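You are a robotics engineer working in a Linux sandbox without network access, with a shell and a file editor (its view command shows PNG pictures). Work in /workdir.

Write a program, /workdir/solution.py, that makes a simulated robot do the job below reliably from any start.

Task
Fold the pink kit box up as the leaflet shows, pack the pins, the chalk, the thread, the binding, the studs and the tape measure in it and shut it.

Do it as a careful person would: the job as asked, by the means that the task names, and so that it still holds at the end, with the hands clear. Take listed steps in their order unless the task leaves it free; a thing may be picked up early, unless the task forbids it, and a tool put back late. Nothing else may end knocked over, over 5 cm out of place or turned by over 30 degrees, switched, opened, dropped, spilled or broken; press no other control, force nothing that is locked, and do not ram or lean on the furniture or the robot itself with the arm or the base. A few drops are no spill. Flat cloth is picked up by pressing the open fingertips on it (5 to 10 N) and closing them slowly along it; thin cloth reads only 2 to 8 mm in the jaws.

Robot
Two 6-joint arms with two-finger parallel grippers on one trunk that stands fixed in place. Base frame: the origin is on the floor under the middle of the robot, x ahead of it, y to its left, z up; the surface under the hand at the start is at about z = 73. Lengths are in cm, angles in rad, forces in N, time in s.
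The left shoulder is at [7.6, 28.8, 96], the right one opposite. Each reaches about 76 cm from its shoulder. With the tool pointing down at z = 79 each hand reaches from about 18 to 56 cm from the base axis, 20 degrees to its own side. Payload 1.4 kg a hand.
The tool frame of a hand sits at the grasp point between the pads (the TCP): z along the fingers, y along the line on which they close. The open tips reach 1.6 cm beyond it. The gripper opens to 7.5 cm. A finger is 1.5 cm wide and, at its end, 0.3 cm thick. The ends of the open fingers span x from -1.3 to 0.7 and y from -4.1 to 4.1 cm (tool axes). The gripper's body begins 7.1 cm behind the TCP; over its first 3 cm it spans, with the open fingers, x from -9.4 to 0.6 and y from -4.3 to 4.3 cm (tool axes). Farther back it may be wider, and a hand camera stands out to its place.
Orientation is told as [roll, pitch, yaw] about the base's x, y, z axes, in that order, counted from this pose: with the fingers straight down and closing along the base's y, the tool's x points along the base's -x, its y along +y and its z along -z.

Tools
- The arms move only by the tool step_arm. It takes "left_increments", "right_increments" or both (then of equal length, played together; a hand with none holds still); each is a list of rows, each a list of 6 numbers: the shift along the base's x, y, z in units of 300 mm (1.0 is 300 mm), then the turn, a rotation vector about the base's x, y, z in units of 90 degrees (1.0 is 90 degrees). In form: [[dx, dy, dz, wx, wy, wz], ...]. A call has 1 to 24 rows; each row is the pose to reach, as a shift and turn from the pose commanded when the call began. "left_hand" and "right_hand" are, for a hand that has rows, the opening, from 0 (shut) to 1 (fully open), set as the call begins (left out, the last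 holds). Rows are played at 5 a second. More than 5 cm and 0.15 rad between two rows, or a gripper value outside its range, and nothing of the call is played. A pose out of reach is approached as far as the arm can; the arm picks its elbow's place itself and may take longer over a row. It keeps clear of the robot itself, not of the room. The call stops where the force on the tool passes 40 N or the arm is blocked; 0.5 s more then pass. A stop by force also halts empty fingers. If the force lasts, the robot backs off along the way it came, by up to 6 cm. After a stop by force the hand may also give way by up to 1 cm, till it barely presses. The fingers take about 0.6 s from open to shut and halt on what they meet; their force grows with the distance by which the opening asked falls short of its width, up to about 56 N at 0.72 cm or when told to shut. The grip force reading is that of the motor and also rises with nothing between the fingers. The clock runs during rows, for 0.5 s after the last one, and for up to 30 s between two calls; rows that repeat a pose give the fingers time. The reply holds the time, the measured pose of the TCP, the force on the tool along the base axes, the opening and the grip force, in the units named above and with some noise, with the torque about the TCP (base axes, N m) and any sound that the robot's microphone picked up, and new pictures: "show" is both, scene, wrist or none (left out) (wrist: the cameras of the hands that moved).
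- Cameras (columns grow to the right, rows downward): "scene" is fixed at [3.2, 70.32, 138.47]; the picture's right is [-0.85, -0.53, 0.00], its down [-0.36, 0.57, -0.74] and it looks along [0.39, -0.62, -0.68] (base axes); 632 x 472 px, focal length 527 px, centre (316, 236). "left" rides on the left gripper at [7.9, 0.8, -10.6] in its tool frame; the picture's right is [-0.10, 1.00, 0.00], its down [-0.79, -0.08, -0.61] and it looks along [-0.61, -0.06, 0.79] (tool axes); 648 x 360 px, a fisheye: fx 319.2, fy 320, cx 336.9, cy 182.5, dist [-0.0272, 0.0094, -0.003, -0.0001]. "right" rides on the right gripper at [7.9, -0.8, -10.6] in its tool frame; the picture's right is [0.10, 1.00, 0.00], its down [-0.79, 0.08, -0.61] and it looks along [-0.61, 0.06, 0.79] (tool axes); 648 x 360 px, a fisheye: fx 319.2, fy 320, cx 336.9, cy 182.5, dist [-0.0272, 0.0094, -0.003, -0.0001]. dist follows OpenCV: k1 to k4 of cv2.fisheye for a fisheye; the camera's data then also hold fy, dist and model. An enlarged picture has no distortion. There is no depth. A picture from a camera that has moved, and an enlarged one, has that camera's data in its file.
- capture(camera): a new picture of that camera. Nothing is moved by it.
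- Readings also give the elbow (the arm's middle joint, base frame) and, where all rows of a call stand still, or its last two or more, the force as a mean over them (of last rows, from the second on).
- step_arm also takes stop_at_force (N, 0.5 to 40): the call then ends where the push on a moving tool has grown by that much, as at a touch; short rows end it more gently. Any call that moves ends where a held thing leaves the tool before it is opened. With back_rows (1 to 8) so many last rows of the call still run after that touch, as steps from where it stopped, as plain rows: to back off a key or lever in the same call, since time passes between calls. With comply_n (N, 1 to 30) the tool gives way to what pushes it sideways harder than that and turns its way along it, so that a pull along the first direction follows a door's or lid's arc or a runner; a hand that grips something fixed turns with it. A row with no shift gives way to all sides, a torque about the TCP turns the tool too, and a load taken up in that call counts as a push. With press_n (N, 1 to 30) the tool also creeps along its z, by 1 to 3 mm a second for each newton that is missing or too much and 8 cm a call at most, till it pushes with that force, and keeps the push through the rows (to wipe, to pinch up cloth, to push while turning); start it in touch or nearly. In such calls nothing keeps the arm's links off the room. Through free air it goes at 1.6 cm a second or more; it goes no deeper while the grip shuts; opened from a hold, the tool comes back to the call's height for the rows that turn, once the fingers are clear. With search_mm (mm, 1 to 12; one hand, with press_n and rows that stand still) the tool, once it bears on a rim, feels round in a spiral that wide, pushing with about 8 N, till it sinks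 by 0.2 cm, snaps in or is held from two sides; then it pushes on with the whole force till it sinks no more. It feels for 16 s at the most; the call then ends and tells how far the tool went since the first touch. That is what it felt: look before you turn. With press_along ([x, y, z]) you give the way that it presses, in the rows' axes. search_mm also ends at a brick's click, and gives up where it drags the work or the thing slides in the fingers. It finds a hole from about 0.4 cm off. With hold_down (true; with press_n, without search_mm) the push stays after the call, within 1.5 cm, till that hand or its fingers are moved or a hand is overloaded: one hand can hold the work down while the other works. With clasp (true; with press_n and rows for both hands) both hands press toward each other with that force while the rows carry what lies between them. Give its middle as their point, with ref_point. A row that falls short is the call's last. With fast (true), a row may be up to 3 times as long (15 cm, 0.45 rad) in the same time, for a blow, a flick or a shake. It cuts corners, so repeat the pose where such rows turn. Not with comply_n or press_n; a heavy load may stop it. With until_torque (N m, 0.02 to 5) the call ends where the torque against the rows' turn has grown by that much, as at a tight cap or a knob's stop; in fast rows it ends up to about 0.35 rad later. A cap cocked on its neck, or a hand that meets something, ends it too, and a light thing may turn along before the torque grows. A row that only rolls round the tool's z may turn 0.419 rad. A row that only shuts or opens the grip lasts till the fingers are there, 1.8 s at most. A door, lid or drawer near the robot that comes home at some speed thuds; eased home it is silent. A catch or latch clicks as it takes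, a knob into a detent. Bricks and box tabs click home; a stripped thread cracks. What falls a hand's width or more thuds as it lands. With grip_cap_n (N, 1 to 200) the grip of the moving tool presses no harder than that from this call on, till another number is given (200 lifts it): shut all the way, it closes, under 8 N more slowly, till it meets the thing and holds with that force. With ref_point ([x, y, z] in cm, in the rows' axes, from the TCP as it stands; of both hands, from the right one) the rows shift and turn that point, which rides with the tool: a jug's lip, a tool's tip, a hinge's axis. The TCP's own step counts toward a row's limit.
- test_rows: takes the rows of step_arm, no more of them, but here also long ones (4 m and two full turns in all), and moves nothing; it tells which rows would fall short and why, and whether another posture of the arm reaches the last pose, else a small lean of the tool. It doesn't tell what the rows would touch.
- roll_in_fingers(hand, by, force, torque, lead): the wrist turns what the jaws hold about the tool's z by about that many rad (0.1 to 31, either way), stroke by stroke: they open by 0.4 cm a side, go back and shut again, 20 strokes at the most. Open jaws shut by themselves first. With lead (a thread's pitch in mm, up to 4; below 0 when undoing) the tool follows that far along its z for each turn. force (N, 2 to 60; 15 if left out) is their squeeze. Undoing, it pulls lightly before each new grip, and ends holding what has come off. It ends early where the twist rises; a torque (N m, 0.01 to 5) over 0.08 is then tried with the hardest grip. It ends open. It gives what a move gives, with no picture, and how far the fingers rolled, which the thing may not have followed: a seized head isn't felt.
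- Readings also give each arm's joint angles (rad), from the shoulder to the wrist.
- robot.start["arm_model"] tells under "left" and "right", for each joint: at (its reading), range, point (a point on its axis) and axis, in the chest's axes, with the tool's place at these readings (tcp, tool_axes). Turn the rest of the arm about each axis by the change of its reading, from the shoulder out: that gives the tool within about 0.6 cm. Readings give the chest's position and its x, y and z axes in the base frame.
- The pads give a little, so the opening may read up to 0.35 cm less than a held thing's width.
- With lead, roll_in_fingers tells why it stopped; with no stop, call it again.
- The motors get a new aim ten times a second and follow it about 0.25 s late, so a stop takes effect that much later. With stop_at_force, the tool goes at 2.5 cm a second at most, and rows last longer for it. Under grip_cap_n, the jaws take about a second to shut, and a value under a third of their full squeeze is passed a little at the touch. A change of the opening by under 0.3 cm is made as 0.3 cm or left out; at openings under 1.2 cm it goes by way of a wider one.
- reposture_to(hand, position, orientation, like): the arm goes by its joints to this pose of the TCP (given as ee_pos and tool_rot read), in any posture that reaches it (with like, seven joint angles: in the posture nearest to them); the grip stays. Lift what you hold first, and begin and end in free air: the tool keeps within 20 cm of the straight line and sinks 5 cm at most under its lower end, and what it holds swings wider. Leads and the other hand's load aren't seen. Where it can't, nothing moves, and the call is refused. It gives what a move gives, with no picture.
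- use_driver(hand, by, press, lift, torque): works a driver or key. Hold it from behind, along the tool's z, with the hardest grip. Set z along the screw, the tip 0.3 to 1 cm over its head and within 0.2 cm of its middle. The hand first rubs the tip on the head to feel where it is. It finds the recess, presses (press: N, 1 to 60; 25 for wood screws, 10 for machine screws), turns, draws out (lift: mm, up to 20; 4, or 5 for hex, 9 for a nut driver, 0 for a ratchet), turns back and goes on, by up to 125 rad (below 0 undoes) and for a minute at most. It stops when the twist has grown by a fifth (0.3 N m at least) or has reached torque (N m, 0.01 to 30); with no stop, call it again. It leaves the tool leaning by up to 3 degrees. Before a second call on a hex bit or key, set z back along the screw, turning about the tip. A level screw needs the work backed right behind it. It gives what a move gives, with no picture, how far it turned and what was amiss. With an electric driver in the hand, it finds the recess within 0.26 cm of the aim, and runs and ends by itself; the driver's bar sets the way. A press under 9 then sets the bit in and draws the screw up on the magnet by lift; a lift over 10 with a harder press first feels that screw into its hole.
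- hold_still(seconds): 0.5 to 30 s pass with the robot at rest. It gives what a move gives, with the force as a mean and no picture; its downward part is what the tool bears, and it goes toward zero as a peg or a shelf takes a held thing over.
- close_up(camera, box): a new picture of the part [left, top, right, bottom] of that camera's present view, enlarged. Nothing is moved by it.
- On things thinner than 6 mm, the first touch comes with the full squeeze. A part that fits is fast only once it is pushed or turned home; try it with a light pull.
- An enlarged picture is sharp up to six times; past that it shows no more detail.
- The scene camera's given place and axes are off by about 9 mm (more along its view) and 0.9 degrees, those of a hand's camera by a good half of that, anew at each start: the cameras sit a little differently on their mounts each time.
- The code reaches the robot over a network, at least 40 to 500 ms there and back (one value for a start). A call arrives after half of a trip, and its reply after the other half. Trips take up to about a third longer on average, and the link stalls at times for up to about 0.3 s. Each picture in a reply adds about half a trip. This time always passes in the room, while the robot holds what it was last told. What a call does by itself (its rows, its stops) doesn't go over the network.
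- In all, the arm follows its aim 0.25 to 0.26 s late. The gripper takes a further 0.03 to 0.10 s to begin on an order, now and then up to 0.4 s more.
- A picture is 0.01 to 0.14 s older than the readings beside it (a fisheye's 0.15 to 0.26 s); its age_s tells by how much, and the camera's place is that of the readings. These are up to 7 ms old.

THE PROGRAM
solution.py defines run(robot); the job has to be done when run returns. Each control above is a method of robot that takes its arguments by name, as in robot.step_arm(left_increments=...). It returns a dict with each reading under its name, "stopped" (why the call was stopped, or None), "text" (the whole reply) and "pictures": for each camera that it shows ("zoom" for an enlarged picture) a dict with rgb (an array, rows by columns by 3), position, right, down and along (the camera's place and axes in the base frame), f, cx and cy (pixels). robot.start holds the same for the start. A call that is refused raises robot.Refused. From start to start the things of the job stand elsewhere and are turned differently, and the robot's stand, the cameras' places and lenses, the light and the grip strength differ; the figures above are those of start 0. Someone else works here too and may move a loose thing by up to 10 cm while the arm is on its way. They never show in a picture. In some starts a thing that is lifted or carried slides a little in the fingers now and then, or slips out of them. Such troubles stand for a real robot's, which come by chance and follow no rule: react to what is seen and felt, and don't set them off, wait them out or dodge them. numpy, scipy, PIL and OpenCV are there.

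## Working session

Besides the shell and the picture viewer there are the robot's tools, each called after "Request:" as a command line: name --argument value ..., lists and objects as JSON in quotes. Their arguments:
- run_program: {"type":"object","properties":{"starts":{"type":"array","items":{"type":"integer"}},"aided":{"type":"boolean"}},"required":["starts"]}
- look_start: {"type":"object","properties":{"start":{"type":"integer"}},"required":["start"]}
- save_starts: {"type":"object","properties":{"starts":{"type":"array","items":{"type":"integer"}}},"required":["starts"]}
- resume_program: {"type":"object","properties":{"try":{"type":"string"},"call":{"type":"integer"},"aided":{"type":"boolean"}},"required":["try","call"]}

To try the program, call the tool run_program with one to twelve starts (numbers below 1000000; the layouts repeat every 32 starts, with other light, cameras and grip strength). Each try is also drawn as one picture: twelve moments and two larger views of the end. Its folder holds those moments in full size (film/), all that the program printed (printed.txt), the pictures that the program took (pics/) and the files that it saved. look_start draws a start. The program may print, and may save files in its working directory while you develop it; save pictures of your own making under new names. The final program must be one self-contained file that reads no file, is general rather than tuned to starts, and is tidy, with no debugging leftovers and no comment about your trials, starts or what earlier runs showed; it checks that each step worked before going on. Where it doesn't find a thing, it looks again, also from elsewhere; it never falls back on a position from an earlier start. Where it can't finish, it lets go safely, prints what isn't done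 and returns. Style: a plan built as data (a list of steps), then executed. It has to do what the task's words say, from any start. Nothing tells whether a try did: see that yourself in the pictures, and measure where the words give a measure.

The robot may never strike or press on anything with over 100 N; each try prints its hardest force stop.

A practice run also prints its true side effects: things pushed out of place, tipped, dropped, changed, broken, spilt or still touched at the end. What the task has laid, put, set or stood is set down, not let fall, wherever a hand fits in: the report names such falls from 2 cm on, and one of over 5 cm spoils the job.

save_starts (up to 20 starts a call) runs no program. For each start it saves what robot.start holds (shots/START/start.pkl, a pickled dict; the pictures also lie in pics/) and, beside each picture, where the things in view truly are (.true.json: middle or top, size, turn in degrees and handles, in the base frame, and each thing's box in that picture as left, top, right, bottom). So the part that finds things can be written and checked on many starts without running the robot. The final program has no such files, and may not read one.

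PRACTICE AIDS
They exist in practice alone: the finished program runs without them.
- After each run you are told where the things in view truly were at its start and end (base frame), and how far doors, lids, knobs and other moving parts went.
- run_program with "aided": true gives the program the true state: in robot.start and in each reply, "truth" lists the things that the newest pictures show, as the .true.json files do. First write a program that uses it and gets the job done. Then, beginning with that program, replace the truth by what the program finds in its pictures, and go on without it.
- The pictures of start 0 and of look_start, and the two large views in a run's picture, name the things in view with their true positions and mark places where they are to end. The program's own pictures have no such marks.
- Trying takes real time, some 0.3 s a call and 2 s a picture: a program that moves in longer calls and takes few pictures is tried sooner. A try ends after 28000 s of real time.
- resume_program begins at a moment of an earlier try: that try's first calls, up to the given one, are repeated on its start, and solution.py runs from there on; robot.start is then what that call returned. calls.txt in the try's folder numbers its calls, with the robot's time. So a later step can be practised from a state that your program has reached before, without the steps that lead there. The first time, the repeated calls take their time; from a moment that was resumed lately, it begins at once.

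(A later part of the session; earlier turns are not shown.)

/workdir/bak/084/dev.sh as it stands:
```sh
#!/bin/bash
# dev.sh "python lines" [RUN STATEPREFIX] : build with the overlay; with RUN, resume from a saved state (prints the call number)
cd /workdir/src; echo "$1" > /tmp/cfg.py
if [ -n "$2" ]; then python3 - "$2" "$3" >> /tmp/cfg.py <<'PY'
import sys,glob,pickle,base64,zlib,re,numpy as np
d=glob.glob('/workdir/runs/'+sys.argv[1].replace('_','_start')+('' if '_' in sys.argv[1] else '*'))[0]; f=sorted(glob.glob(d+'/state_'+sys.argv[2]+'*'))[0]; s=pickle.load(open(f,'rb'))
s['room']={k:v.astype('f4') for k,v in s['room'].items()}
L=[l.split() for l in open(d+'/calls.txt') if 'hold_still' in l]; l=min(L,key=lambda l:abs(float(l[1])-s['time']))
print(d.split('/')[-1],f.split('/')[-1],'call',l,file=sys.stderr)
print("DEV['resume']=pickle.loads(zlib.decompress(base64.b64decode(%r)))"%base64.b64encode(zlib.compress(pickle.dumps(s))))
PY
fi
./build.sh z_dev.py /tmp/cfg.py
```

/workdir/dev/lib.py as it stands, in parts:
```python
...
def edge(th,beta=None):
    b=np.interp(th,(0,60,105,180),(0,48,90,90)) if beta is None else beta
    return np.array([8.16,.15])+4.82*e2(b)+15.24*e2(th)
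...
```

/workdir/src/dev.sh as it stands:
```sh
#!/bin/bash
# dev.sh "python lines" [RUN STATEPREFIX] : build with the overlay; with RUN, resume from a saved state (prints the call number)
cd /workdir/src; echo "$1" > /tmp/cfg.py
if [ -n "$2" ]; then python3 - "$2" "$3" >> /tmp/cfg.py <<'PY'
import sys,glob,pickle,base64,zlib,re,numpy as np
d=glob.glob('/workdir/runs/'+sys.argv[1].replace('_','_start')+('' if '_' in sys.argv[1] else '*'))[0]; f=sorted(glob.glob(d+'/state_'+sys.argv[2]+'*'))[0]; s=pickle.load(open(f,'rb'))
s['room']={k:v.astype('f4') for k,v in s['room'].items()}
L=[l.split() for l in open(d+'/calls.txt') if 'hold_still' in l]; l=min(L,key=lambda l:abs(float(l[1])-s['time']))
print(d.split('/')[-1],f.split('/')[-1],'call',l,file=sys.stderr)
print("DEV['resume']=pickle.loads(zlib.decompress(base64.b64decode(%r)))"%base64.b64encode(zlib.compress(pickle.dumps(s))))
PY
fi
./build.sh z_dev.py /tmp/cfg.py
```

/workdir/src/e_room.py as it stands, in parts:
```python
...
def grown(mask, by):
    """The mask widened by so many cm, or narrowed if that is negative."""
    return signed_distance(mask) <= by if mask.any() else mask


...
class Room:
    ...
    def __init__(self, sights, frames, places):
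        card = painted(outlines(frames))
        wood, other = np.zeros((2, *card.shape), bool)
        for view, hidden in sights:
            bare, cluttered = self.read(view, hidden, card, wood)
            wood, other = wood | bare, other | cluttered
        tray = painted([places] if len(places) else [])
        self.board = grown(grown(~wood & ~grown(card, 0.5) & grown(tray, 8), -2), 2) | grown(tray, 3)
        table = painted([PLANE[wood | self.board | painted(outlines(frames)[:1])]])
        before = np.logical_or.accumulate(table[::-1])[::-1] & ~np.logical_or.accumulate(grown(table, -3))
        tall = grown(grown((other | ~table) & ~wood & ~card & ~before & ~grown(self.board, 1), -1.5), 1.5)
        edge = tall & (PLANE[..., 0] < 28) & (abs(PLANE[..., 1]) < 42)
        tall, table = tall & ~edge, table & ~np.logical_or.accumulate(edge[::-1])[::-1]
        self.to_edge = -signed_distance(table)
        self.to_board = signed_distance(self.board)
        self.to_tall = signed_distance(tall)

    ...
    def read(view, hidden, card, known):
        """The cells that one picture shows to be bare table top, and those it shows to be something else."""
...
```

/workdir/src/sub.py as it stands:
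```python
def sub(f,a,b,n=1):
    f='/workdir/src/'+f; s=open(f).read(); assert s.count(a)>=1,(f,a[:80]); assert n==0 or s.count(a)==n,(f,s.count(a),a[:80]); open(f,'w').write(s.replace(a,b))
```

View /tmp/a.png

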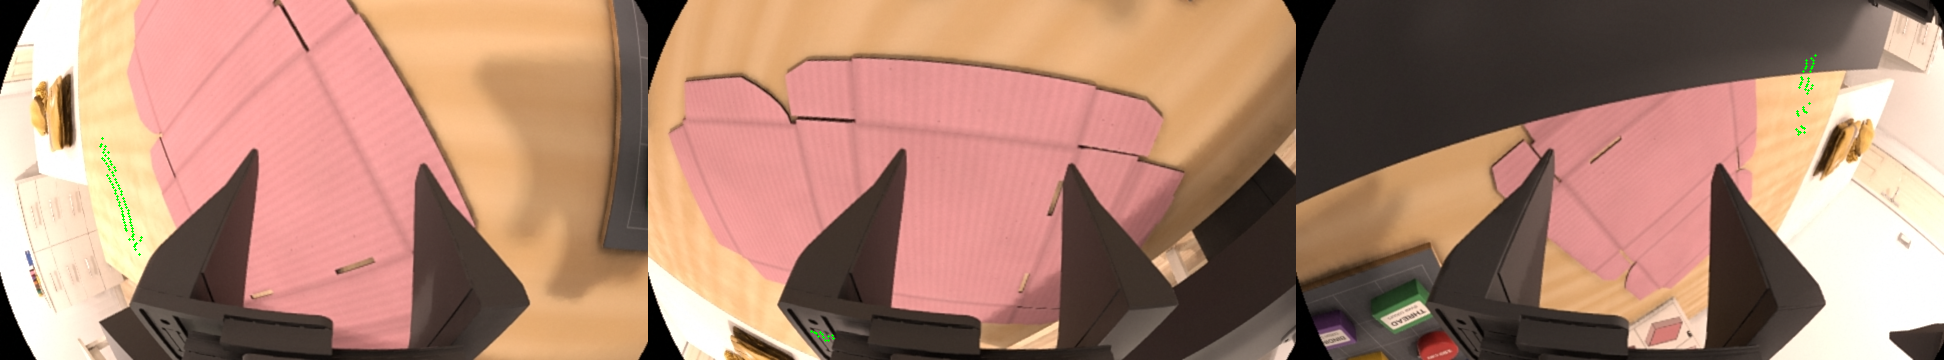

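```bash
cd /workdir && cat > /tmp/e.py <<'E'
exec(open('/workdir/src/sub.py').read())
sub('e_room.py','''        tall, table = tall & ~edge, table & ~np.logical_or.accumulate(edge[::-1])[::-1]
''','''        tall, table = grown(grown(tall & ~edge, -3), 3), table & ~np.logical_or.accumulate(edge[::-1])[::-1]
''')
E
cat src/sub.py; cd src && python3 /tmp/e.py; cd ..; grep -n "edge" src/e_room.py; ls -ld --time-style=full-iso runs/09[5-8]* runs/088* | awk '{print $7,$9}'; cat src/t_plan.py; nproc
```

```text
def sub(f,a,b,n=1):
    f='/workdir/src/'+f; s=open(f).read(); assert s.count(a)>=1,(f,a[:80]); assert n==0 or s.count(a)==n,(f,s.count(a),a[:80]); open(f,'w').write(s.replace(a,b))
134:        edge = tall & (PLANE[..., 0] < 28) & (abs(PLANE[..., 1]) < 42)
135:        tall, table = grown(grown(tall & ~edge, -3), 3), table & ~np.logical_or.accumulate(edge[::-1])[::-1]
136:        self.to_edge = -signed_distance(table)
01:37:36.662194954 runs/088_start47
01:41:17.874204285 runs/088_start48
01:36:26.278191985 runs/088_start49
01:36:23.470191867 runs/088_start50
01:40:41.502202750 runs/088_start51
01:36:05.506191109 runs/088_start52
01:37:39.062195055 runs/088_start53
01:42:32.910207449 runs/088_start54
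02:15:17.390290308 runs/095_start48
02:16:53.382294357 runs/096_start48
02:18:12.222297682 runs/097_start51
02:39:57.586352740 runs/098_start55
02:35:56.762342583 runs/098_start56
02:35:26.078341288 runs/098_start57
02:37:36.938346808 runs/098_start58
02:37:43.710347093 runs/098_start59
02:38:21.310348679 runs/098_start60
02:31:03.614330218 runs/098_start61
02:36:46.574699933 runs/098_start62
02:38:47.658349791 runs/098_start63
02:37:04.762345451 runs/098_start64
02:42:21.410358806 runs/098_start65
import pickle,time,sys,glob
exec(''.join(open(f).read() for f in sorted(glob.glob('/workdir/src/[a-k]_*.py'))))
np.set_printoptions(precision=1,suppress=True,linewidth=200)
ROOMS=pickle.load(open('/tmp/rooms.pkl','rb'))
def make(s):
    class R: start=pickle.load(open(f'/workdir/shots/{s}/start.pkl','rb'))
    spot,room,places,tr=ROOMS[s]; rig=Bench(R); rig.room=Room.__new__(Room); rig.room.__dict__.update(room); rig.belief.expect_spot(spot)
    for n,p in zip(THINGS,places): rig.things[n]=np.array([*p,tr.get(n,tr['binding'])['yaw']]),.9
    return rig
if __name__=='__main__':
  for s in map(int,sys.argv[1:]):
    rig=make(s); plan=best_plan(rig); out=f'{s} {rig.belief.spot}:'; t0=time.time(); legs=[]
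    def slide(h,path):
        global out
        rig.belief.expect_spot(path[-1]); out+=f" >{'drag' if not h.choice else ''}({path[-1][0]:.0f},{path[-1][1]:.0f},{wrap(path[-1][2]):.0f})"; legs.append(1)
        if h.choice: rig.belief.expect({h.choice[0]:max(50,rig.belief.angles[h.choice[0]])})
    rig.slide=slide
    for k,st in enumerate(plan):
        if st.done(rig): continue
        try: rig.prepare(plan[k:]); r=rig.choose(st.ways(rig,rig.belief.angles),rig.frame)[0]; out+=f' {type(st).__name__[:2]}'+(f'{r:.1f}' if r<1 else '')
        except Trouble as e: out+=f' !!{type(st).__name__}'
        if st.outcome: rig.belief.expect(st.outcome)
        if isinstance(st,Pack): rig.packed[st.name]=0
    print(out,len(legs),'legs',round(time.time()-t0),'s',flush=True)
2
```

```bash
cd /workdir && cat src/i_pack.py src/j_lid.py
```

```text
# ---------------------------------------------------------------- packing

def jaws_around(spot, foot, pitch, turn=0, cant=0):
    """The jaws across the narrow side of a thing: pitched about the line they close on, and canted across it."""
    level = axes_of(-UP, np.array([*polar(spot[2] + turn), 0]))
    axes = level @ rot(X, cant) @ rot(Y, pitch)
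    tip = np.array([*spot[:2], foot + 0.6 + 0.006 * abs(pitch) + 0.025 * abs(cant)]) + 0.7 * level[:, 0]
    return Aim(pose(tip - TIP * axes[:, 2], axes))


@dataclass(frozen=True)
class Pack:
    """Pick a thing up and set it down at its place in the box."""
    name: str
    tries = 6
    outcome = {}
    CARRY = 6.2

    def __str__(self):
        return f'packing the {self.name}'

    def done(self, rig):
        return self.name in rig.packed

    def pick(self, rig, hold):
        spot, foot = rig.things[self.name]
        return jaws_around(spot, TABLE + foot, *hold)

    def pick_ease(self, rig, hand, aim):
        """How well a hand reaches an aim at the thing, clear of the table, the box and the other things."""
        poses = stacked([aim, aim.shifted(self.CARRY * UP)])
        ease = min(10 * joint_room(joints(hand, poses) - rig.belief.x[SLOT[hand][:6]]).min(), trunk_gap(hand, poses).min() - 0.8)
        if ease <= 0:
            return ease
        skin = gripper_skin(6.6)
        lowest = (carried(aim.pose, skin[:, :3])[:, 2] - skin[:, 3]).min() - TABLE - rig.things[self.name][1] - 1.9
        tall = (lookup(rig.room.to_tall, balls(hand, aim.pose)) - BALLS[:, 3]).min() + 1
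        return min(ease, 3 * lowest, tall)

    def ways(self, rig, angles):
        thing, ways = THINGS[self.name], []
        for hand, pitch in product(HANDS[::-1], (0, 10, -12, -24, -34)):
            holds = product([pitch], range(0, 360, 30 if thing.round else 180), (0, 7, -7, 13, -13))
            ease, hold = max((min(self.pick_ease(rig, hand, self.pick(rig, hold)), 1.5) - abs(hold[2]) / 15, hold) for hold in holds)
            for yaw in (90, -90):
                put = jaws_around((*thing.slot, yaw), CARD + 0.1, pitch)
                if ease > 0.1 and body_gap(put.pose, angles, thing.size[1] + 0.9) > 0.1:
                    drawback = min(0.6, abs(pitch) / 100 + 0.3 * (1.5 - ease))
                    ways.append(Way((hand, hold), **{hand: [put.shifted(self.CARRY * UP), put]}, drawback=drawback))
        return ways

    def hover(self, rig, hand, hold):
        """Bring the open hand over the thing, following it if it has moved, and return the aim to pick it up at."""
        def go_over():
            rig.park(OTHER[hand])
            rig.fly(hand, self.pick(rig, hold).shifted(self.CARRY * UP).pose, min(JAWS, THINGS[self.name].size[1] + 2.6), floor=3)

        for _ in range(3):
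            go_over()
            old = rig.things[self.name][0]
            in_view = rig.locate(self.name, hand)
            if self.pick_ease(rig, hand, self.pick(rig, hold)) <= 0:
                raise Trouble(f'the {self.name} lay elsewhere')
            if norm((rig.things[self.name][0] - old) * (1, 1, 0.08)) < 2:
                if not in_view:
                    go_over()
                return self.pick(rig, hold)
        raise Trouble(f'the {self.name} does not lie still')

    def perform(self, rig, way):
        (hand, hold), thing = way.choice, THINGS[self.name]
        above, put = getattr(way, hand)
        pick = self.hover(rig, hand, hold)
        rig.move(hand, [pick.shifted(2.5 * UP)], pace=2, free=True)
        rig.move(hand, [pick], pace=1)
        rig.grip(hand, 0, cap=22, rest=6)
        if abs(rig.width(hand) + 0.15 - thing.size[1]) > 0.8:
            rig.grip(hand, min(JAWS, max(rig.width(hand), thing.size[1]) + 2))
            raise Trouble(f'the jaws did not close on the {self.name}')
        rig.carry(hand, self.name, [pick.shifted(self.CARRY * UP)], above, put)
        rig.look(hand)
        rig.locate(self.name, hand, 0.6)


# ---------------------------------------------------------------- shutting the lid

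def lid_point(total, along=LID):
    """A point on the lid, as (y, z) of the box, when lid and back wall share this angle as they do of themselves."""
    return (HALF_WIDTH, CARD / 2) + WALL * polar(np.interp(total, (0, 60, 105), (0, 48, 90))) + along * polar(total)


def lid_angles(total):
    wall = float(np.interp(total, (0, 60, 105), (0, 48, 90)))
    return {'back wall': wall, 'lid': total - wall}


def behind(facing, x=0):
    return Section((x, 0), (0, 1), facing)


def before(facing, x=0):
    return Section((x, 0), (0, -1), facing)


@dataclass(frozen=True)
class CreaseLid:
    """Lift the lid by its flap, then push it upright from behind, while the other hand presses on what is packed."""
    tries = 3
    outcome = {'back wall': 50, 'lid': 15}

    def __str__(self):
        return 'raising the back wall'

    def done(self, rig):
        return rise(rig.belief.angles, 'lid') >= 55

    @staticmethod
    def lifting(grasp, total):
        flap = total + grasp.rest + 4
        return replace(grasp.section, origin=(0, 0)).tip(lid_point(total) + grasp.radius * polar(flap), 90 - flap)

    @staticmethod
    def pushing(section, total, back=0.0):
        """The flank of the shut fingers against the lid's edge, their tips well behind the lid."""
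        tilt = np.interp(total, (16, 40, 100, 180), (15, 25, 35, 10))
        flank, depth = max(total, 109 - tilt), np.interp(total, (16, 25, 85, 120), (4.5, 5.7, 3.4, 4))
        return section.tip(lid_point(total) - depth * polar(flank) + (0.4 + back) * polar(flank - 90), tilt)

    def ways(self, rig, angles):
        """Only such as leave the box where it can be shut, for it is hard to move once the lid is up."""
        ways = []
        for shut, pitch in product(Shut().ways(rig, angles), (0, 15, -15, 30, -30)):
            section = shut.choice[0]
            grasp = Grasp(Section.across('lid flap', section.facing, pitch), FLAP, angles['lid flap'])
            aims = [self.pushing(section, 20, 1.5), self.pushing(section, 120), self.pushing(section, 62, 3).backed(6),
                    self.lifting(grasp, 66)]
            press = before(-section.facing, THINGS['studs'].slot[0]).tip((-THINGS['studs'].slot[1], 2.1), 28, force=(0, -10))
            if body_gap(stacked(grasp.aims()), angles, CARD, ['lid', 'lid flap']).min() > 0.1:
                ways.append(Way((section, grasp), shut.left + grasp.aims() + aims, shut.right + [press.shifted(7 * UP), press],
                                abs(pitch) / 100, stance=press.shifted(0)))
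        return ways

    def perform(self, rig, way):
        section = way.choice[0]
        rig.hold_down(way, 10)
        if rise(rig.belief.angles, 'lid') < 16:
            self.lift(rig, way)
        total = rise(rig.belief.angles, 'lid')
        if total < 16:
            raise Trouble('the lid has not come up')
        start = self.pushing(section, total, 1.5)
        rig.fly('left', start.shifted(9 * UP + 2 * Y).within(rig.frame).pose, 0)
        rig.follow('left', [start.shifted(3 * UP + Y), start], pace=2, free=True)
        rig.follow('left', [self.pushing(section, angle) for angle in np.linspace(total, 120, 24)], pace=1)
        rig.wait(12)
        rig.follow('left', [self.pushing(section, angle) for angle in np.linspace(120, 62, 10)], pace=2)
        rig.follow('left', [self.pushing(section, 62, 3), self.pushing(section, 62, 3).backed(6)], pace=2)
        rig.lift_holder(way)
        rig.belief.expect(self.outcome, 8)
        rig.look('right', 'scene', doubts=[lid_angles(total)])

    def lift(self, rig, way):
        rig.approach('left', way.choice[1].above(), 3.3, way)
        grasp = replace(way.choice[1], rest=rig.belief.angles['lid flap'])
        grasp.take(rig)
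        rig.follow('left', [self.lifting(grasp, total) for total in np.linspace(0, 66, 12)])
        rig.wait(15)
        rig.follow('left', [self.lifting(grasp, total) for total in np.linspace(66, 30, 6)])
        rig.grip('left', 3)
        rig.follow('left', [self.lifting(grasp, 30).backed(6)], pace=2, rest=2)
        rig.belief.expect(lid_angles(28))
        rig.look('left', 'scene', doubts=[lid_angles(0)])


@dataclass(frozen=True)
class Shut:
    """The left hand brings the lid over; the right straddles its front edge, bends the flap in and presses it home."""
    tries = 4
    outcome = {'back wall': 89, 'lid': 91, 'lid flap': 86}
    KEPT = 153
    # The lid's and the flap's angle, and how far down the flap the outer fingertip is.
    TUCK = (66, 66, 3.4), (66, 82, 3.2), (66, 96, 3), (67, 106, 2.9), (69, 109, 2.8), (73, 108, 2.8), (78, 107, 2.7)

    def __str__(self):
        return 'shutting the lid'

    def done(self, rig):
        return rise(rig.belief.angles, 'lid') > 173

    @staticmethod
    def keeping(section, total, force=0):
        """The open jaws with one tip on the lid and the other behind the back wall."""
        tip = lid_point(total, 6.3) + 0.4 * polar(total - 90)
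        tilt = min(52, np.degrees(np.arccos(min(1, (8.55 - tip[0]) / JAWS)))) if total > 120 else 52
        return section.tip(tip, tilt, -JAWS / 2, force * polar(total + 90))

    @staticmethod
    def on_lid(lid, back=2.5):
        return (-HALF_WIDTH, WALL + CARD / 2) + (LID - back) * polar(90 - lid) + CARD / 2 * polar(180 - lid)

    def pressing(self, section, lid, tilt, width):
        return section.tip(self.on_lid(lid), tilt, -width / 2)

    def straddling(self, section, lid, flap, radius):
        """One fingertip on the lid and the other on the flap: the aim and the opening."""
        tip = self.on_lid(lid, 0) + radius * polar(90 - lid - flap) + CARD / 2 * (polar(180 - lid - flap) - polar(180 - lid))
        across = tip - self.on_lid(lid)
        return section.tip(tip, -np.degrees(np.arctan2(across[1], across[0])), norm(across) / 2), norm(across)

    def ways(self, rig, angles):
        ways = []
        for facing in (1, -1):
            back, front = behind(facing), before(-facing, facing)
            left = [self.keeping(back, 50).backed(12), self.keeping(back, 50), self.keeping(back, 110, 4), self.keeping(back, self.KEPT, 4)]
            right = [front.tip((10.3, 9), 50), front.tip((8.5, 3.9), 50), self.pressing(front, 54, 15, JAWS).shifted(3 * UP),
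                     self.straddling(front, *self.TUCK[3])[0], self.pressing(front, 94, 0, 5)]
            ways.append(Way((back, front), left, right))
        return ways

    def perform(self, rig, way):
        back, front = way.choice
        self.bring_over(rig, way)
        self.tuck(rig, front)
        rig.wait(15)
        kept, pressed = self.keeping(back, self.KEPT), self.pressing(front, 91, 0, rig.width('right'))
        rig.follow('left', [kept.shifted(Y + 2 * UP), kept.shifted(4 * Y + 9 * UP)], pace=1.5)
        rig.follow('right', [pressed.shifted(3 * UP), pressed.shifted(13 * UP - 3 * Y)], pace=1.5)
        rig.wait(5)
        rig.belief.expect(self.outcome, 4)
        rig.belief.loosen(0.5, 1, 0)
        rig.look('right', 'left', 'scene', doubts=[{'back wall': wall, 'lid': lid, 'lid flap': 50} for wall, lid in ((55, 48), (83, 62), (86, 78))])

    def bring_over(self, rig, way):
        """Push the lid over, with the right hand's fingers before the front wall so that the box does not slide."""
        back, front = way.choice
        rig.approach('right', way.right[0], 0, way)
        rig.follow('right', [front.tip((10.3, 3.9), 50)], pace=2, free=True)
        rig.follow('right', [way.right[1]], pace=0.7)
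        total = min(rise(rig.belief.angles, 'lid') - 6, 130)
        rig.fly('left', self.keeping(back, total).backed(12).within(rig.frame).pose, JAWS)
        rig.follow('left', [self.keeping(back, total)], pace=1.5)
        rig.follow('left', [self.keeping(back, angle, np.interp(angle, (65, 100), (0, 3))) for angle in np.linspace(total, self.KEPT, 24)])
        rig.follow('right', [front.tip((12.3, 5), 50), front.tip((16.3, 14), 30)], pace=2)
        rig.follow('right', [way.right[2].shifted(-6 * Y), way.right[2]], width=JAWS, free=True)
        rig.belief.expect({'back wall': 90, 'lid': self.KEPT - 90})
        rig.look('right', 'scene')

    def tuck(self, rig, front):
        """The box gives way with the left hand's tip behind it, and the right hand makes up for that and for its own lag."""
        lag = 0 * UP

        def steer(aim, width):
            give = carried(rig.local('left'), [(0, s * JAWS / 2, TIP) for s in (1, -1)])[:, 1].max() + 0.1 - HALF_WIDTH
            aim = aim.shifted(np.clip(give, 0, 2) * Y)
            rig.follow('right', [aim.shifted(lag)], pace=0.5, width=width, cap=200, rest=2)
            miss = (aim.pose - rig.local('right'))[:3, 3]
            lag[:] = np.clip(lag + 0.9 * miss, -2, 2)
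            return -miss[2]

        rig.follow('right', [self.pressing(front, lid, tilt, JAWS) for lid, tilt in np.linspace((54, 15), (66, 10), 4)], pace=1.5)
        steer(*self.straddling(front, 66, min(rig.belief.angles['lid flap'], 60) - 10, 3.5))
        for stage in self.TUCK:
            aim, width = self.straddling(front, *stage)
            steer(aim, width)
        if steer(*self.straddling(front, 82, 101, 1.8)) > 0.9:
            raise Trouble('the flap has come down on the front wall')
        lag[:] = 0
        for lid, tilt, width in ((85, 8, 3.6), (88, 0, 5), (91, 0, 5), (91, 0, 5)):
            steer(self.pressing(front, lid, tilt, width), width)
```

```bash
cd /workdir && src/dev.sh "DEV.update()" && ls /tmp/rooms.pkl && (python3 src/t_plan.py 2 4 > /tmp/plan24.txt 2>&1 &)
```

```text
2480 ../solution.py
/tmp/rooms.pkl
```

Request:
run_program --starts '[93,99,74,76,69,70,103,104,73,75,77,78]' --aided true

```text
start 93: the program ran to its end; ended at 1925 s after 764 calls; force stops 1, the hardest at 40 N; side effects: none; picture: runs/099_start93/film.png
truly, at the start (base frame, cm): pink kit box middle [31.6, 20.5, 73.1], turned -62.0 degrees; pins middle [53.9, -11.5, 74.8], turned -88.0 degrees; pink kit box inside top [31.7, 20.6, 73.3], turned -62.0 degrees; chalk middle [44.6, -20.8, 74.7], turned -98.0 degrees; thread middle [36.0, -10.9, 74.8], turned -84.0 degrees; binding middle [35.6, -20.5, 74.8], turned -95.0 degrees; studs middle [53.6, -21.1, 74.8], turned -92.0 degrees; tape measure middle [44.9, -11.4, 74.8], turned -92.0 degrees; small work board middle [44.8, -16.0, 73.4], turned -92.0 degrees; pink kit box right front ear middle [28.1, 4.0, 73.1], turned to -0.0 degrees (shut 90.0, open 0.0); pink kit box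 front wall middle [22.2, 15.6, 73.1], turned to -0.0 degrees (shut 90.0, open 0.0); pink kit box wall top middle [19.8, 14.3, 73.1], turned to -0.0 degrees (shut 90.0, open 0.0); pink kit box inner wall middle [17.4, 13.1, 73.1], turned to -0.0 degrees (shut 90.0, open 0.0); pink kit box right side middle [37.6, 9.0, 73.1], turned to 0.0 degrees (shut 90.0, open 0.0); pink kit box right back ear middle [46.9, 13.9, 73.1], turned to 0.0 degrees (shut 90.0, open 0.0); pink kit box left front ear middle [16.0, 27.1, 73.1], turned to -0.0 degrees (shut 90.0, open 0.0)
truly, at the end (base frame, cm): pink kit box middle [36.1, 9.2, 73.1], turned 11.0 degrees; pink kit box back wall middle [34.6, 17.4, 75.6], turned to 87.5 degrees (shut 90.0, open 0.0); pink kit box lid middle [35.9, 9.9, 77.8], turned to 93.8 degrees (shut 90.0, open 0.0); pink kit box right lid wing middle [45.9, 11.5, 75.9], turned to 92.6 degrees (shut 90.0, open 0.0); pink kit box left back ear middle [26.8, 15.5, 75.6], turned to 89.4 degrees (shut 90.0, open 0.0); small work board middle [44.8, -16.0, 73.4], turned -92.0 degrees; pink kit box right side middle [46.6, 11.2, 75.6], turned to 89.4 degrees (shut 90.0, open 0.0); pink kit box wall top middle [37.5, 1.5, 78.0], turned to 82.9 degrees (shut 90.0, open 0.0); pink kit box left lid wing middle [26.0, 7.8, 75.9], turned to 91.9 degrees (shut 90.0, open 0.0); pink kit box left side middle [25.6, 7.3, 75.6], turned to 89.4 degrees (shut 90.0, open 0.0); pink kit box lid flap middle [37.3, 2.3, 75.6], turned to 85.9 degrees (shut 90.0, open 0.0); pink kit box inner wall middle [37.4, 1.9, 75.7], turned to 96.2 degrees (shut 90.0, open 0.0); pink kit box front wall middle [37.6, 1.2, 75.6], turned to 89.4 degrees (shut 90.0, open 0.0)
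truly, parts that move: pink kit box right front ear turns from 90 (shut) to 0 (open) degrees: -0 at the start, -16.3 to 153.6 on the way, 89.6 at the end; pink kit box front wall turns from 90 (shut) to 0 (open) degrees: -0 at the start, -0.2 to 90.6 on the way, 89.4 at the end; pink kit box wall top turns from 90 (shut) to 0 (open) degrees: -0 at the start, -2.6 to 84.5 on the way, 82.9 at the end; pink kit box inner wall turns from 90 (shut) to 0 (open) degrees: -0 at the start, -0 to 126.9 on the way, 96.2 at the end; pink kit box right side turns from 90 (shut) to 0 (open) degrees: 0 at the start, 0 to 143.3 on the way, 89.4 at the end; pink kit box right back ear turns from 90 (shut) to 0 (open) degrees: 0 at the start, -19.6 to 147.6 on the way, 89.4 at the end; pink kit box left front ear turns from 90 (shut) to 0 (open) degrees: -0 at the start, -18.4 to 147.8 on the way, 89.6 at the end; pink kit box back wall turns from 90 (shut) to 0 (open) degrees: -0 at the start, -1.8 to 90.5 on the way, 87.5 at the end
While lifting the right side: stopped in row 8 (left hand): the force on the tool passed its limit at 40 N (the readings are from after the stop); the commanded pose is now the measured one
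The box is folded, packed and shut.
cpu 165

start 99: the program ran to its end; ended at 1706 s after 687 calls; force stops 0; side effects: none; picture: runs/099_start99/film.png
truly, at the start (base frame, cm): pink kit box middle [35.7, 22.5, 73.1], turned -50.0 degrees; pins middle [30.2, -7.4, 74.8], turned 30.0 degrees; pink kit box inside top [35.9, 22.6, 73.3], turned -50.0 degrees; chalk middle [42.8, -11.2, 74.7], turned 20.0 degrees; thread middle [38.2, -23.5, 74.8], turned 34.0 degrees; binding middle [46.8, -19.2, 74.8], turned 23.0 degrees; studs middle [38.8, -3.1, 74.8], turned 26.0 degrees; tape measure middle [34.4, -15.3, 74.8], turned 26.0 degrees; pink kit box right front ear middle [35.8, 5.6, 73.1], turned to -0.0 degrees (shut 90.0, open 0.0); small work board middle [38.5, -13.3, 73.4], turned 26.0 degrees; pink kit box wall top middle [25.5, 14.0, 73.1], turned to -0.0 degrees (shut 90.0, open 0.0); pink kit box front wall middle [27.6, 15.7, 73.1], turned to -0.0 degrees (shut 90.0, open 0.0); pink kit box inner wall middle [23.4, 12.3, 73.1], turned to -0.0 degrees (shut 90.0, open 0.0); pink kit box right side middle [44.1, 12.5, 73.1], turned to 0.0 degrees (shut 90.0, open 0.0); pink kit box left front ear middle [19.1, 25.7, 73.1], turned to -0.0 degrees (shut 90.0, open 0.0); pink kit box right back ear middle [52.2, 19.2, 73.1], turned to 0.0 degrees (shut 90.0, open 0.0)
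truly, at the end (base frame, cm): pink kit box middle [30.9, 14.3, 73.1], turned 9.0 degrees; pink kit box back wall middle [29.7, 22.4, 75.6], turned to 87.5 degrees (shut 90.0, open 0.0); pink kit box right lid wing middle [40.9, 16.3, 75.9], turned to 92.7 degrees (shut 90.0, open 0.0); pink kit box lid middle [30.8, 15.0, 77.8], turned to 94.0 degrees (shut 90.0, open 0.0); pink kit box right side middle [41.5, 15.9, 75.6], turned to 89.5 degrees (shut 90.0, open 0.0); small work board middle [38.5, -13.3, 73.4], turned 26.0 degrees; pink kit box left back ear middle [21.8, 20.8, 75.6], turned to 89.4 degrees (shut 90.0, open 0.0); pink kit box wall top middle [32.2, 6.5, 78.0], turned to 81.3 degrees (shut 90.0, open 0.0); pink kit box inner wall middle [32.1, 6.9, 75.7], turned to 97.7 degrees (shut 90.0, open 0.0); pink kit box left lid wing middle [20.9, 13.1, 75.9], turned to 92.3 degrees (shut 90.0, open 0.0); pink kit box front wall middle [32.2, 6.2, 75.6], turned to 89.5 degrees (shut 90.0, open 0.0); pink kit box left side middle [20.4, 12.6, 75.6], turned to 89.5 degrees (shut 90.0, open 0.0)
truly, parts that move: pink kit box right front ear turns from 90 (shut) to 0 (open) degrees: -0 at the start, -19.8 to 154.7 on the way, 89.6 at the end; pink kit box wall top turns from 90 (shut) to 0 (open) degrees: -0 at the start, -1.1 to 83 on the way, 81.3 at the end; pink kit box front wall turns from 90 (shut) to 0 (open) degrees: -0 at the start, -0.3 to 90.6 on the way, 89.5 at the end; pink kit box inner wall turns from 90 (shut) to 0 (open) degrees: -0 at the start, -0 to 127.1 on the way, 97.7 at the end; pink kit box right side turns from 90 (shut) to 0 (open) degrees: 0 at the start, 0 to 144.7 on the way, 89.5 at the end; pink kit box left front ear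 turns from 90 (shut) to 0 (open) degrees: -0 at the start, -18.7 to 147.3 on the way, 89.6 at the end; pink kit box right back ear turns from 90 (shut) to 0 (open) degrees: 0 at the start, -20.2 to 154.5 on the way, 89.4 at the end; pink kit box back wall turns from 90 (shut) to 0 (open) degrees: -0 at the start, -1.1 to 90.5 on the way, 87.5 at the end
The box is folded, packed and shut.
cpu 112

start 74: the program ran to its end; ended at 1578 s after 649 calls; force stops 0; side effects: none; picture: runs/099_start74/film.png
truly, at the start (base frame, cm): pink kit box middle [41.5, 18.7, 73.1], turned -75.0 degrees; pins middle [55.8, -4.3, 74.8], turned -77.0 degrees; pink kit box inside top [41.7, 18.7, 73.3], turned -75.0 degrees; chalk middle [48.5, -15.2, 74.7], turned -87.0 degrees; thread middle [38.0, -7.3, 74.8], turned -73.0 degrees; binding middle [39.6, -16.7, 74.8], turned -84.0 degrees; studs middle [57.4, -13.7, 74.8], turned -81.0 degrees; tape measure middle [46.9, -6.0, 74.8], turned -81.0 degrees; pink kit box front wall middle [31.3, 15.9, 73.1], turned to -0.0 degrees (shut 90.0, open 0.0); pink kit box wall top middle [28.7, 15.2, 73.1], turned to -0.0 degrees (shut 90.0, open 0.0); pink kit box inner wall middle [26.1, 14.5, 73.1], turned to -0.0 degrees (shut 90.0, open 0.0); pink kit box right front ear middle [34.6, 3.3, 73.1], turned to -0.0 degrees (shut 90.0, open 0.0); pink kit box right side middle [44.9, 6.1, 73.1], turned to 0.0 degrees (shut 90.0, open 0.0); small work board middle [47.7, -10.5, 73.4], turned -81.0 degrees; pink kit box left front ear middle [27.7, 28.5, 73.1], turned to -0.0 degrees (shut 90.0, open 0.0); pink kit box left side middle [38.1, 31.3, 73.1], turned to 0.0 degrees (shut 90.0, open 0.0)
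truly, at the end (base frame, cm): pink kit box middle [31.5, 13.4, 73.1], turned 7.0 degrees; pink kit box back wall middle [30.5, 21.6, 75.6], turned to 87.5 degrees (shut 90.0, open 0.0); pink kit box lid middle [31.4, 14.1, 77.7], turned to 94.7 degrees (shut 90.0, open 0.0); pink kit box right lid wing middle [41.5, 15.1, 75.8], turned to 92.7 degrees (shut 90.0, open 0.0); pink kit box right side middle [42.1, 14.7, 75.6], turned to 90.1 degrees (shut 90.0, open 0.0); pink kit box left back ear middle [22.7, 20.3, 75.6], turned to 89.4 degrees (shut 90.0, open 0.0); pink kit box wall top middle [32.5, 5.6, 78.0], turned to 86.0 degrees (shut 90.0, open 0.0); pink kit box inner wall middle [32.4, 6.0, 75.6], turned to 93.2 degrees (shut 90.0, open 0.0); pink kit box left lid wing middle [21.4, 12.7, 75.8], turned to 91.7 degrees (shut 90.0, open 0.0); pink kit box front wall middle [32.5, 5.3, 75.6], turned to 89.4 degrees (shut 90.0, open 0.0); pink kit box left side middle [20.9, 12.2, 75.6], turned to 89.8 degrees (shut 90.0, open 0.0); small work board middle [47.7, -10.5, 73.4], turned -80.0 degrees
truly, parts that move: pink kit box front wall turns from 90 (shut) to 0 (open) degrees: -0 at the start, -0.2 to 90.7 on the way, 89.4 at the end; pink kit box wall top turns from 90 (shut) to 0 (open) degrees: -0 at the start, -0.8 to 88.1 on the way, 86 at the end; pink kit box inner wall turns from 90 (shut) to 0 (open) degrees: -0 at the start, -0 to 127.9 on the way, 93.2 at the end; pink kit box right front ear turns from 90 (shut) to 0 (open) degrees: -0 at the start, -19.7 to 154.3 on the way, 89.6 at the end; pink kit box right side turns from 90 (shut) to 0 (open) degrees: 0 at the start, 0 to 144.6 on the way, 90.1 at the end; pink kit box left front ear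 turns from 90 (shut) to 0 (open) degrees: -0 at the start, -14.1 to 147.9 on the way, 89.6 at the end; pink kit box left side turns from 90 (shut) to 0 (open) degrees: 0 at the start, 0 to 142.7 on the way, 89.8 at the end; pink kit box left back ear turns from 90 (shut) to 0 (open) degrees: 0 at the start, -14.4 to 146.4 on the way, 89.4 at the end
The box is folded, packed and shut.
cpu 104

start 76: the program ran to its end; ended at 1741 s after 704 calls; force stops 0; side effects: none; picture: runs/099_start76/film.png
truly, at the start (base frame, cm): pink kit box middle [43.1, 24.2, 73.1], turned 11.0 degrees; pins middle [50.1, -30.8, 74.8], turned 154.0 degrees; pink kit box inside top [43.0, 24.4, 73.3], turned 11.0 degrees; chalk middle [46.2, -18.2, 74.7], turned 144.0 degrees; thread middle [59.1, -15.2, 74.8], turned 158.0 degrees; binding middle [50.7, -10.4, 74.8], turned 147.0 degrees; studs middle [41.8, -26.0, 74.8], turned 150.0 degrees; tape measure middle [54.4, -22.9, 74.8], turned 150.0 degrees; pink kit box left front ear middle [32.4, 11.1, 73.1], turned to -0.0 degrees (shut 90.0, open 0.0); pink kit box inner wall middle [46.2, 8.6, 73.1], turned to -0.0 degrees (shut 90.0, open 0.0); pink kit box wall top middle [45.7, 11.2, 73.1], turned to -0.0 degrees (shut 90.0, open 0.0); pink kit box front wall middle [45.2, 13.9, 73.1], turned to -0.0 degrees (shut 90.0, open 0.0); pink kit box left side middle [30.3, 21.6, 73.1], turned to 0.0 degrees (shut 90.0, open 0.0); small work board middle [50.4, -20.6, 73.4], turned 150.0 degrees; pink kit box left back ear middle [28.2, 31.9, 73.1], turned to 0.0 degrees (shut 90.0, open 0.0); pink kit box right front ear middle [58.0, 16.3, 73.1], turned to -0.0 degrees (shut 90.0, open 0.0)
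truly, at the end (base frame, cm): pink kit box middle [39.1, 6.8, 73.1], turned 10.0 degrees; pink kit box inside top [39.0, 6.9, 73.3], turned 10.0 degrees; pink kit box back wall middle [37.6, 14.9, 75.6], turned to 87.5 degrees (shut 90.0, open 0.0); small work board middle [50.4, -20.6, 73.4], turned 150.0 degrees; pink kit box lid middle [38.9, 7.5, 77.7], turned to 94.0 degrees (shut 90.0, open 0.0); pink kit box left back ear middle [29.8, 13.1, 75.6], turned to 89.4 degrees (shut 90.0, open 0.0); pink kit box right side middle [49.6, 8.7, 75.6], turned to 89.5 degrees (shut 90.0, open 0.0); pink kit box wall top middle [40.5, -1.0, 78.0], turned to 82.7 degrees (shut 90.0, open 0.0); pink kit box left lid wing middle [29.0, 5.4, 75.9], turned to 92.5 degrees (shut 90.0, open 0.0); pink kit box left side middle [28.6, 4.9, 75.6], turned to 89.5 degrees (shut 90.0, open 0.0); pink kit box front wall middle [40.5, -1.3, 75.6], turned to 89.4 degrees (shut 90.0, open 0.0); pink kit box inner wall middle [40.4, -0.6, 75.7], turned to 96.4 degrees (shut 90.0, open 0.0); pink kit box lid flap middle [40.3, -0.1, 75.6], turned to 85.7 degrees (shut 90.0, open 0.0)
truly, parts that move: pink kit box left front ear turns from 90 (shut) to 0 (open) degrees: -0 at the start, -17 to 147.1 on the way, 89.6 at the end; pink kit box inner wall turns from 90 (shut) to 0 (open) degrees: -0 at the start, -0 to 127.4 on the way, 96.4 at the end; pink kit box wall top turns from 90 (shut) to 0 (open) degrees: -0 at the start, -0.7 to 83.9 on the way, 82.7 at the end; pink kit box front wall turns from 90 (shut) to 0 (open) degrees: -0 at the start, -0.3 to 90.6 on the way, 89.4 at the end; pink kit box left side turns from 90 (shut) to 0 (open) degrees: 0 at the start, 0 to 143.6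 on the way, 89.5 at the end; pink kit box left back ear turns from 90 (shut) to 0 (open) degrees: 0 at the start, -17.3 to 144.4 on the way, 89.4 at the end; pink kit box right front ear turns from 90 (shut) to 0 (open) degrees: -0 at the start, -19.7 to 154.4 on the way, 89.6 at the end; pink kit box back wall turns from 90 (shut) to 0 (open) degrees: -0 at the start, -1.9 to 90.5 on the way, 87.5 at the end
The box is folded, packed and shut.
cpu 107

start 69: the program ran to its end; ended at 1976 s after 781 calls; force stops 2, the hardest at 40 N; side effects: none; picture: runs/099_start69/film.png
truly, at the start (base frame, cm): pink kit box middle [32.2, 27.2, 73.1], turned -19.0 degrees; pins middle [26.8, -24.7, 74.8], turned 100.0 degrees; pink kit box inside top [32.3, 27.3, 73.3], turned -19.0 degrees; chalk middle [34.7, -14.2, 74.7], turned 90.0 degrees; thread middle [44.7, -22.8, 74.8], turned 104.0 degrees; binding middle [43.7, -13.2, 74.8], turned 93.0 degrees; studs middle [25.8, -15.2, 74.8], turned 96.0 degrees; tape measure middle [35.7, -23.5, 74.8], turned 96.0 degrees; pink kit box inner wall middle [27.1, 12.0, 73.1], turned to -0.0 degrees (shut 90.0, open 0.0); pink kit box wall top middle [27.9, 14.6, 73.1], turned to -0.0 degrees (shut 90.0, open 0.0); pink kit box right front ear middle [41.1, 12.8, 73.1], turned to -0.0 degrees (shut 90.0, open 0.0); pink kit box front wall middle [28.8, 17.2, 73.1], turned to -0.0 degrees (shut 90.0, open 0.0); small work board middle [35.2, -19.0, 73.4], turned 96.0 degrees; pink kit box right side middle [44.6, 23.0, 73.1], turned to 0.0 degrees (shut 90.0, open 0.0); pink kit box left front ear middle [16.4, 21.2, 73.1], turned to -0.0 degrees (shut 90.0, open 0.0); pink kit box left side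 middle [19.9, 31.4, 73.1], turned to 0.0 degrees (shut 90.0, open 0.0)
truly, at the end (base frame, cm): pink kit box middle [33.7, 7.4, 73.1], turned 3.0 degrees; pink kit box back wall middle [33.3, 15.6, 75.6], turned to 87.4 degrees (shut 90.0, open 0.0); small work board middle [35.2, -19.0, 73.4], turned 96.0 degrees; pink kit box lid middle [33.7, 8.1, 77.8], turned to 93.5 degrees (shut 90.0, open 0.0); pink kit box left back ear middle [25.4, 14.8, 75.6], turned to 89.5 degrees (shut 90.0, open 0.0); pink kit box right lid wing middle [43.8, 8.3, 76.0], turned to 92.5 degrees (shut 90.0, open 0.0); pink kit box right side middle [44.4, 7.9, 75.6], turned to 89.8 degrees (shut 90.0, open 0.0); pink kit box left lid wing middle [23.6, 7.3, 76.0], turned to 92.3 degrees (shut 90.0, open 0.0); pink kit box wall top middle [34.1, -0.5, 78.0], turned to 82.7 degrees (shut 90.0, open 0.0); pink kit box left side middle [23.1, 6.8, 75.6], turned to 89.4 degrees (shut 90.0, open 0.0); pink kit box lid flap middle [34.1, 0.4, 75.7], turned to 86.2 degrees (shut 90.0, open 0.0); pink kit box inner wall middle [34.1, -0.1, 75.7], turned to 96.4 degrees (shut 90.0, open 0.0); pink kit box front wall middle [34.2, -0.8, 75.6], turned to 89.4 degrees (shut 90.0, open 0.0)
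truly, parts that move: pink kit box inner wall turns from 90 (shut) to 0 (open) degrees: -0 at the start, -0 to 126.2 on the way, 96.4 at the end; pink kit box wall top turns from 90 (shut) to 0 (open) degrees: -0 at the start, -0.9 to 83.9 on the way, 82.7 at the end; pink kit box right front ear turns from 90 (shut) to 0 (open) degrees: -0 at the start, -16.7 to 155.6 on the way, 89.6 at the end; pink kit box front wall turns from 90 (shut) to 0 (open) degrees: -0 at the start, -0.2 to 90.6 on the way, 89.4 at the end; pink kit box right side turns from 90 (shut) to 0 (open) degrees: 0 at the start, 0 to 143.5 on the way, 89.8 at the end; pink kit box left front ear turns from 90 (shut) to 0 (open) degrees: -0 at the start, -31.5 to 147.7 on the way, 89.6 at the end; pink kit box left side turns from 90 (shut) to 0 (open) degrees: 0 at the start, 0 to 148.9 on the way, 89.4 at the end; pink kit box right back ear turns from 90 (shut) to 0 (open) degrees: 0 at the start, -17 to 154.4 on the way, 89.4 at the end
While lifting the right side: stopped in row 9 (left hand): the force on the tool passed its limit at 40 N (the readings are from after the stop); the commanded pose is now the measured one
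While turning in the left front ear: stopped in row 1 (right hand): the force on the tool passed its limit at 40 N (the readings are from after the stop); the commanded pose is now the measured one
While packing the chalk: the chalk lay elsewhere
The box is folded, packed and shut.
cpu 125

start 70: the program ran to its end; ended at 1535 s after 657 calls; force stops 0; side effects: none; picture: runs/099_start70/film.png
truly, at the start (base frame, cm): pink kit box middle [33.5, 21.8, 73.1], turned -94.0 degrees; pins middle [47.3, -28.2, 74.8], turned 178.0 degrees; pink kit box inside top [33.7, 21.7, 73.3], turned -94.0 degrees; chalk middle [38.7, -18.2, 74.7], turned 168.0 degrees; thread middle [49.3, -10.3, 74.8], turned -178.0 degrees; binding middle [39.7, -9.3, 74.8], turned 171.0 degrees; studs middle [37.7, -27.1, 74.8], turned 174.0 degrees; tape measure middle [48.1, -19.3, 74.8], turned 174.0 degrees; pink kit box right side middle [32.6, 8.7, 73.1], turned to 0.0 degrees (shut 90.0, open 0.0); pink kit box right front ear middle [21.9, 9.5, 73.1], turned to -0.0 degrees (shut 90.0, open 0.0); pink kit box right back ear middle [43.1, 8.0, 73.1], turned to 0.0 degrees (shut 90.0, open 0.0); small work board middle [43.5, -18.7, 73.4], turned 174.0 degrees; pink kit box front wall middle [23.0, 22.5, 73.1], turned to -0.0 degrees (shut 90.0, open 0.0); pink kit box back wall middle [44.1, 21.0, 73.1], turned to -0.0 degrees (shut 90.0, open 0.0); pink kit box wall top middle [20.2, 22.7, 73.1], turned to -0.0 degrees (shut 90.0, open 0.0); pink kit box right lid wing middle [53.5, 8.2, 73.1], turned to 0.0 degrees (shut 90.0, open 0.0)
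truly, at the end (base frame, cm): pink kit box middle [35.3, 10.1, 73.1], turned 8.0 degrees; pink kit box back wall middle [34.2, 18.3, 75.6], turned to 87.5 degrees (shut 90.0, open 0.0); pink kit box lid middle [35.2, 10.8, 77.8], turned to 93.9 degrees (shut 90.0, open 0.0); small work board middle [43.5, -18.7, 73.4], turned 174.0 degrees; pink kit box right lid wing middle [45.3, 11.9, 75.9], turned to 93.0 degrees (shut 90.0, open 0.0); pink kit box left back ear middle [26.3, 16.8, 75.6], turned to 89.4 degrees (shut 90.0, open 0.0); pink kit box right side middle [45.9, 11.6, 75.6], turned to 89.7 degrees (shut 90.0, open 0.0); pink kit box wall top middle [36.4, 2.3, 78.0], turned to 82.0 degrees (shut 90.0, open 0.0); pink kit box left lid wing middle [25.2, 9.1, 75.9], turned to 91.9 degrees (shut 90.0, open 0.0); pink kit box left side middle [24.7, 8.6, 75.6], turned to 89.5 degrees (shut 90.0, open 0.0); pink kit box lid flap middle [36.3, 3.1, 75.6], turned to 85.8 degrees (shut 90.0, open 0.0); pink kit box inner wall middle [36.4, 2.7, 75.7], turned to 97.1 degrees (shut 90.0, open 0.0); pink kit box front wall middle [36.4, 2.0, 75.6], turned to 89.5 degrees (shut 90.0, open 0.0)
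truly, parts that move: pink kit box right side turns from 90 (shut) to 0 (open) degrees: 0 at the start, 0 to 144.7 on the way, 89.7 at the end; pink kit box right front ear turns from 90 (shut) to 0 (open) degrees: -0 at the start, -19.8 to 154.6 on the way, 89.6 at the end; pink kit box right back ear turns from 90 (shut) to 0 (open) degrees: 0 at the start, -20.2 to 147.4 on the way, 89.4 at the end; pink kit box front wall turns from 90 (shut) to 0 (open) degrees: -0 at the start, -0.3 to 90.7 on the way, 89.5 at the end; pink kit box back wall turns from 90 (shut) to 0 (open) degrees: -0 at the start, -1 to 90.5 on the way, 87.5 at the end; pink kit box wall top turns from 90 (shut) to 0 (open) degrees: -0 at the start, -0.6 to 83.3 on the way, 82 at the end; pink kit box right lid wing turns from 90 (shut) to 0 (open) degrees: 0 at the start, 0 to 156.9 on the way, 93 at the end; pink kit box left back ear turns from 90 (shut) to 0 (open) degrees: 0 at the start, -18.3 to 145.6 on the way, 89.4 at the end
The box is folded, packed and shut.
cpu 108

start 103: the program ran to its end; ended at 1403 s after 584 calls; force stops 0; side effects: none; picture: runs/099_start103/film.png
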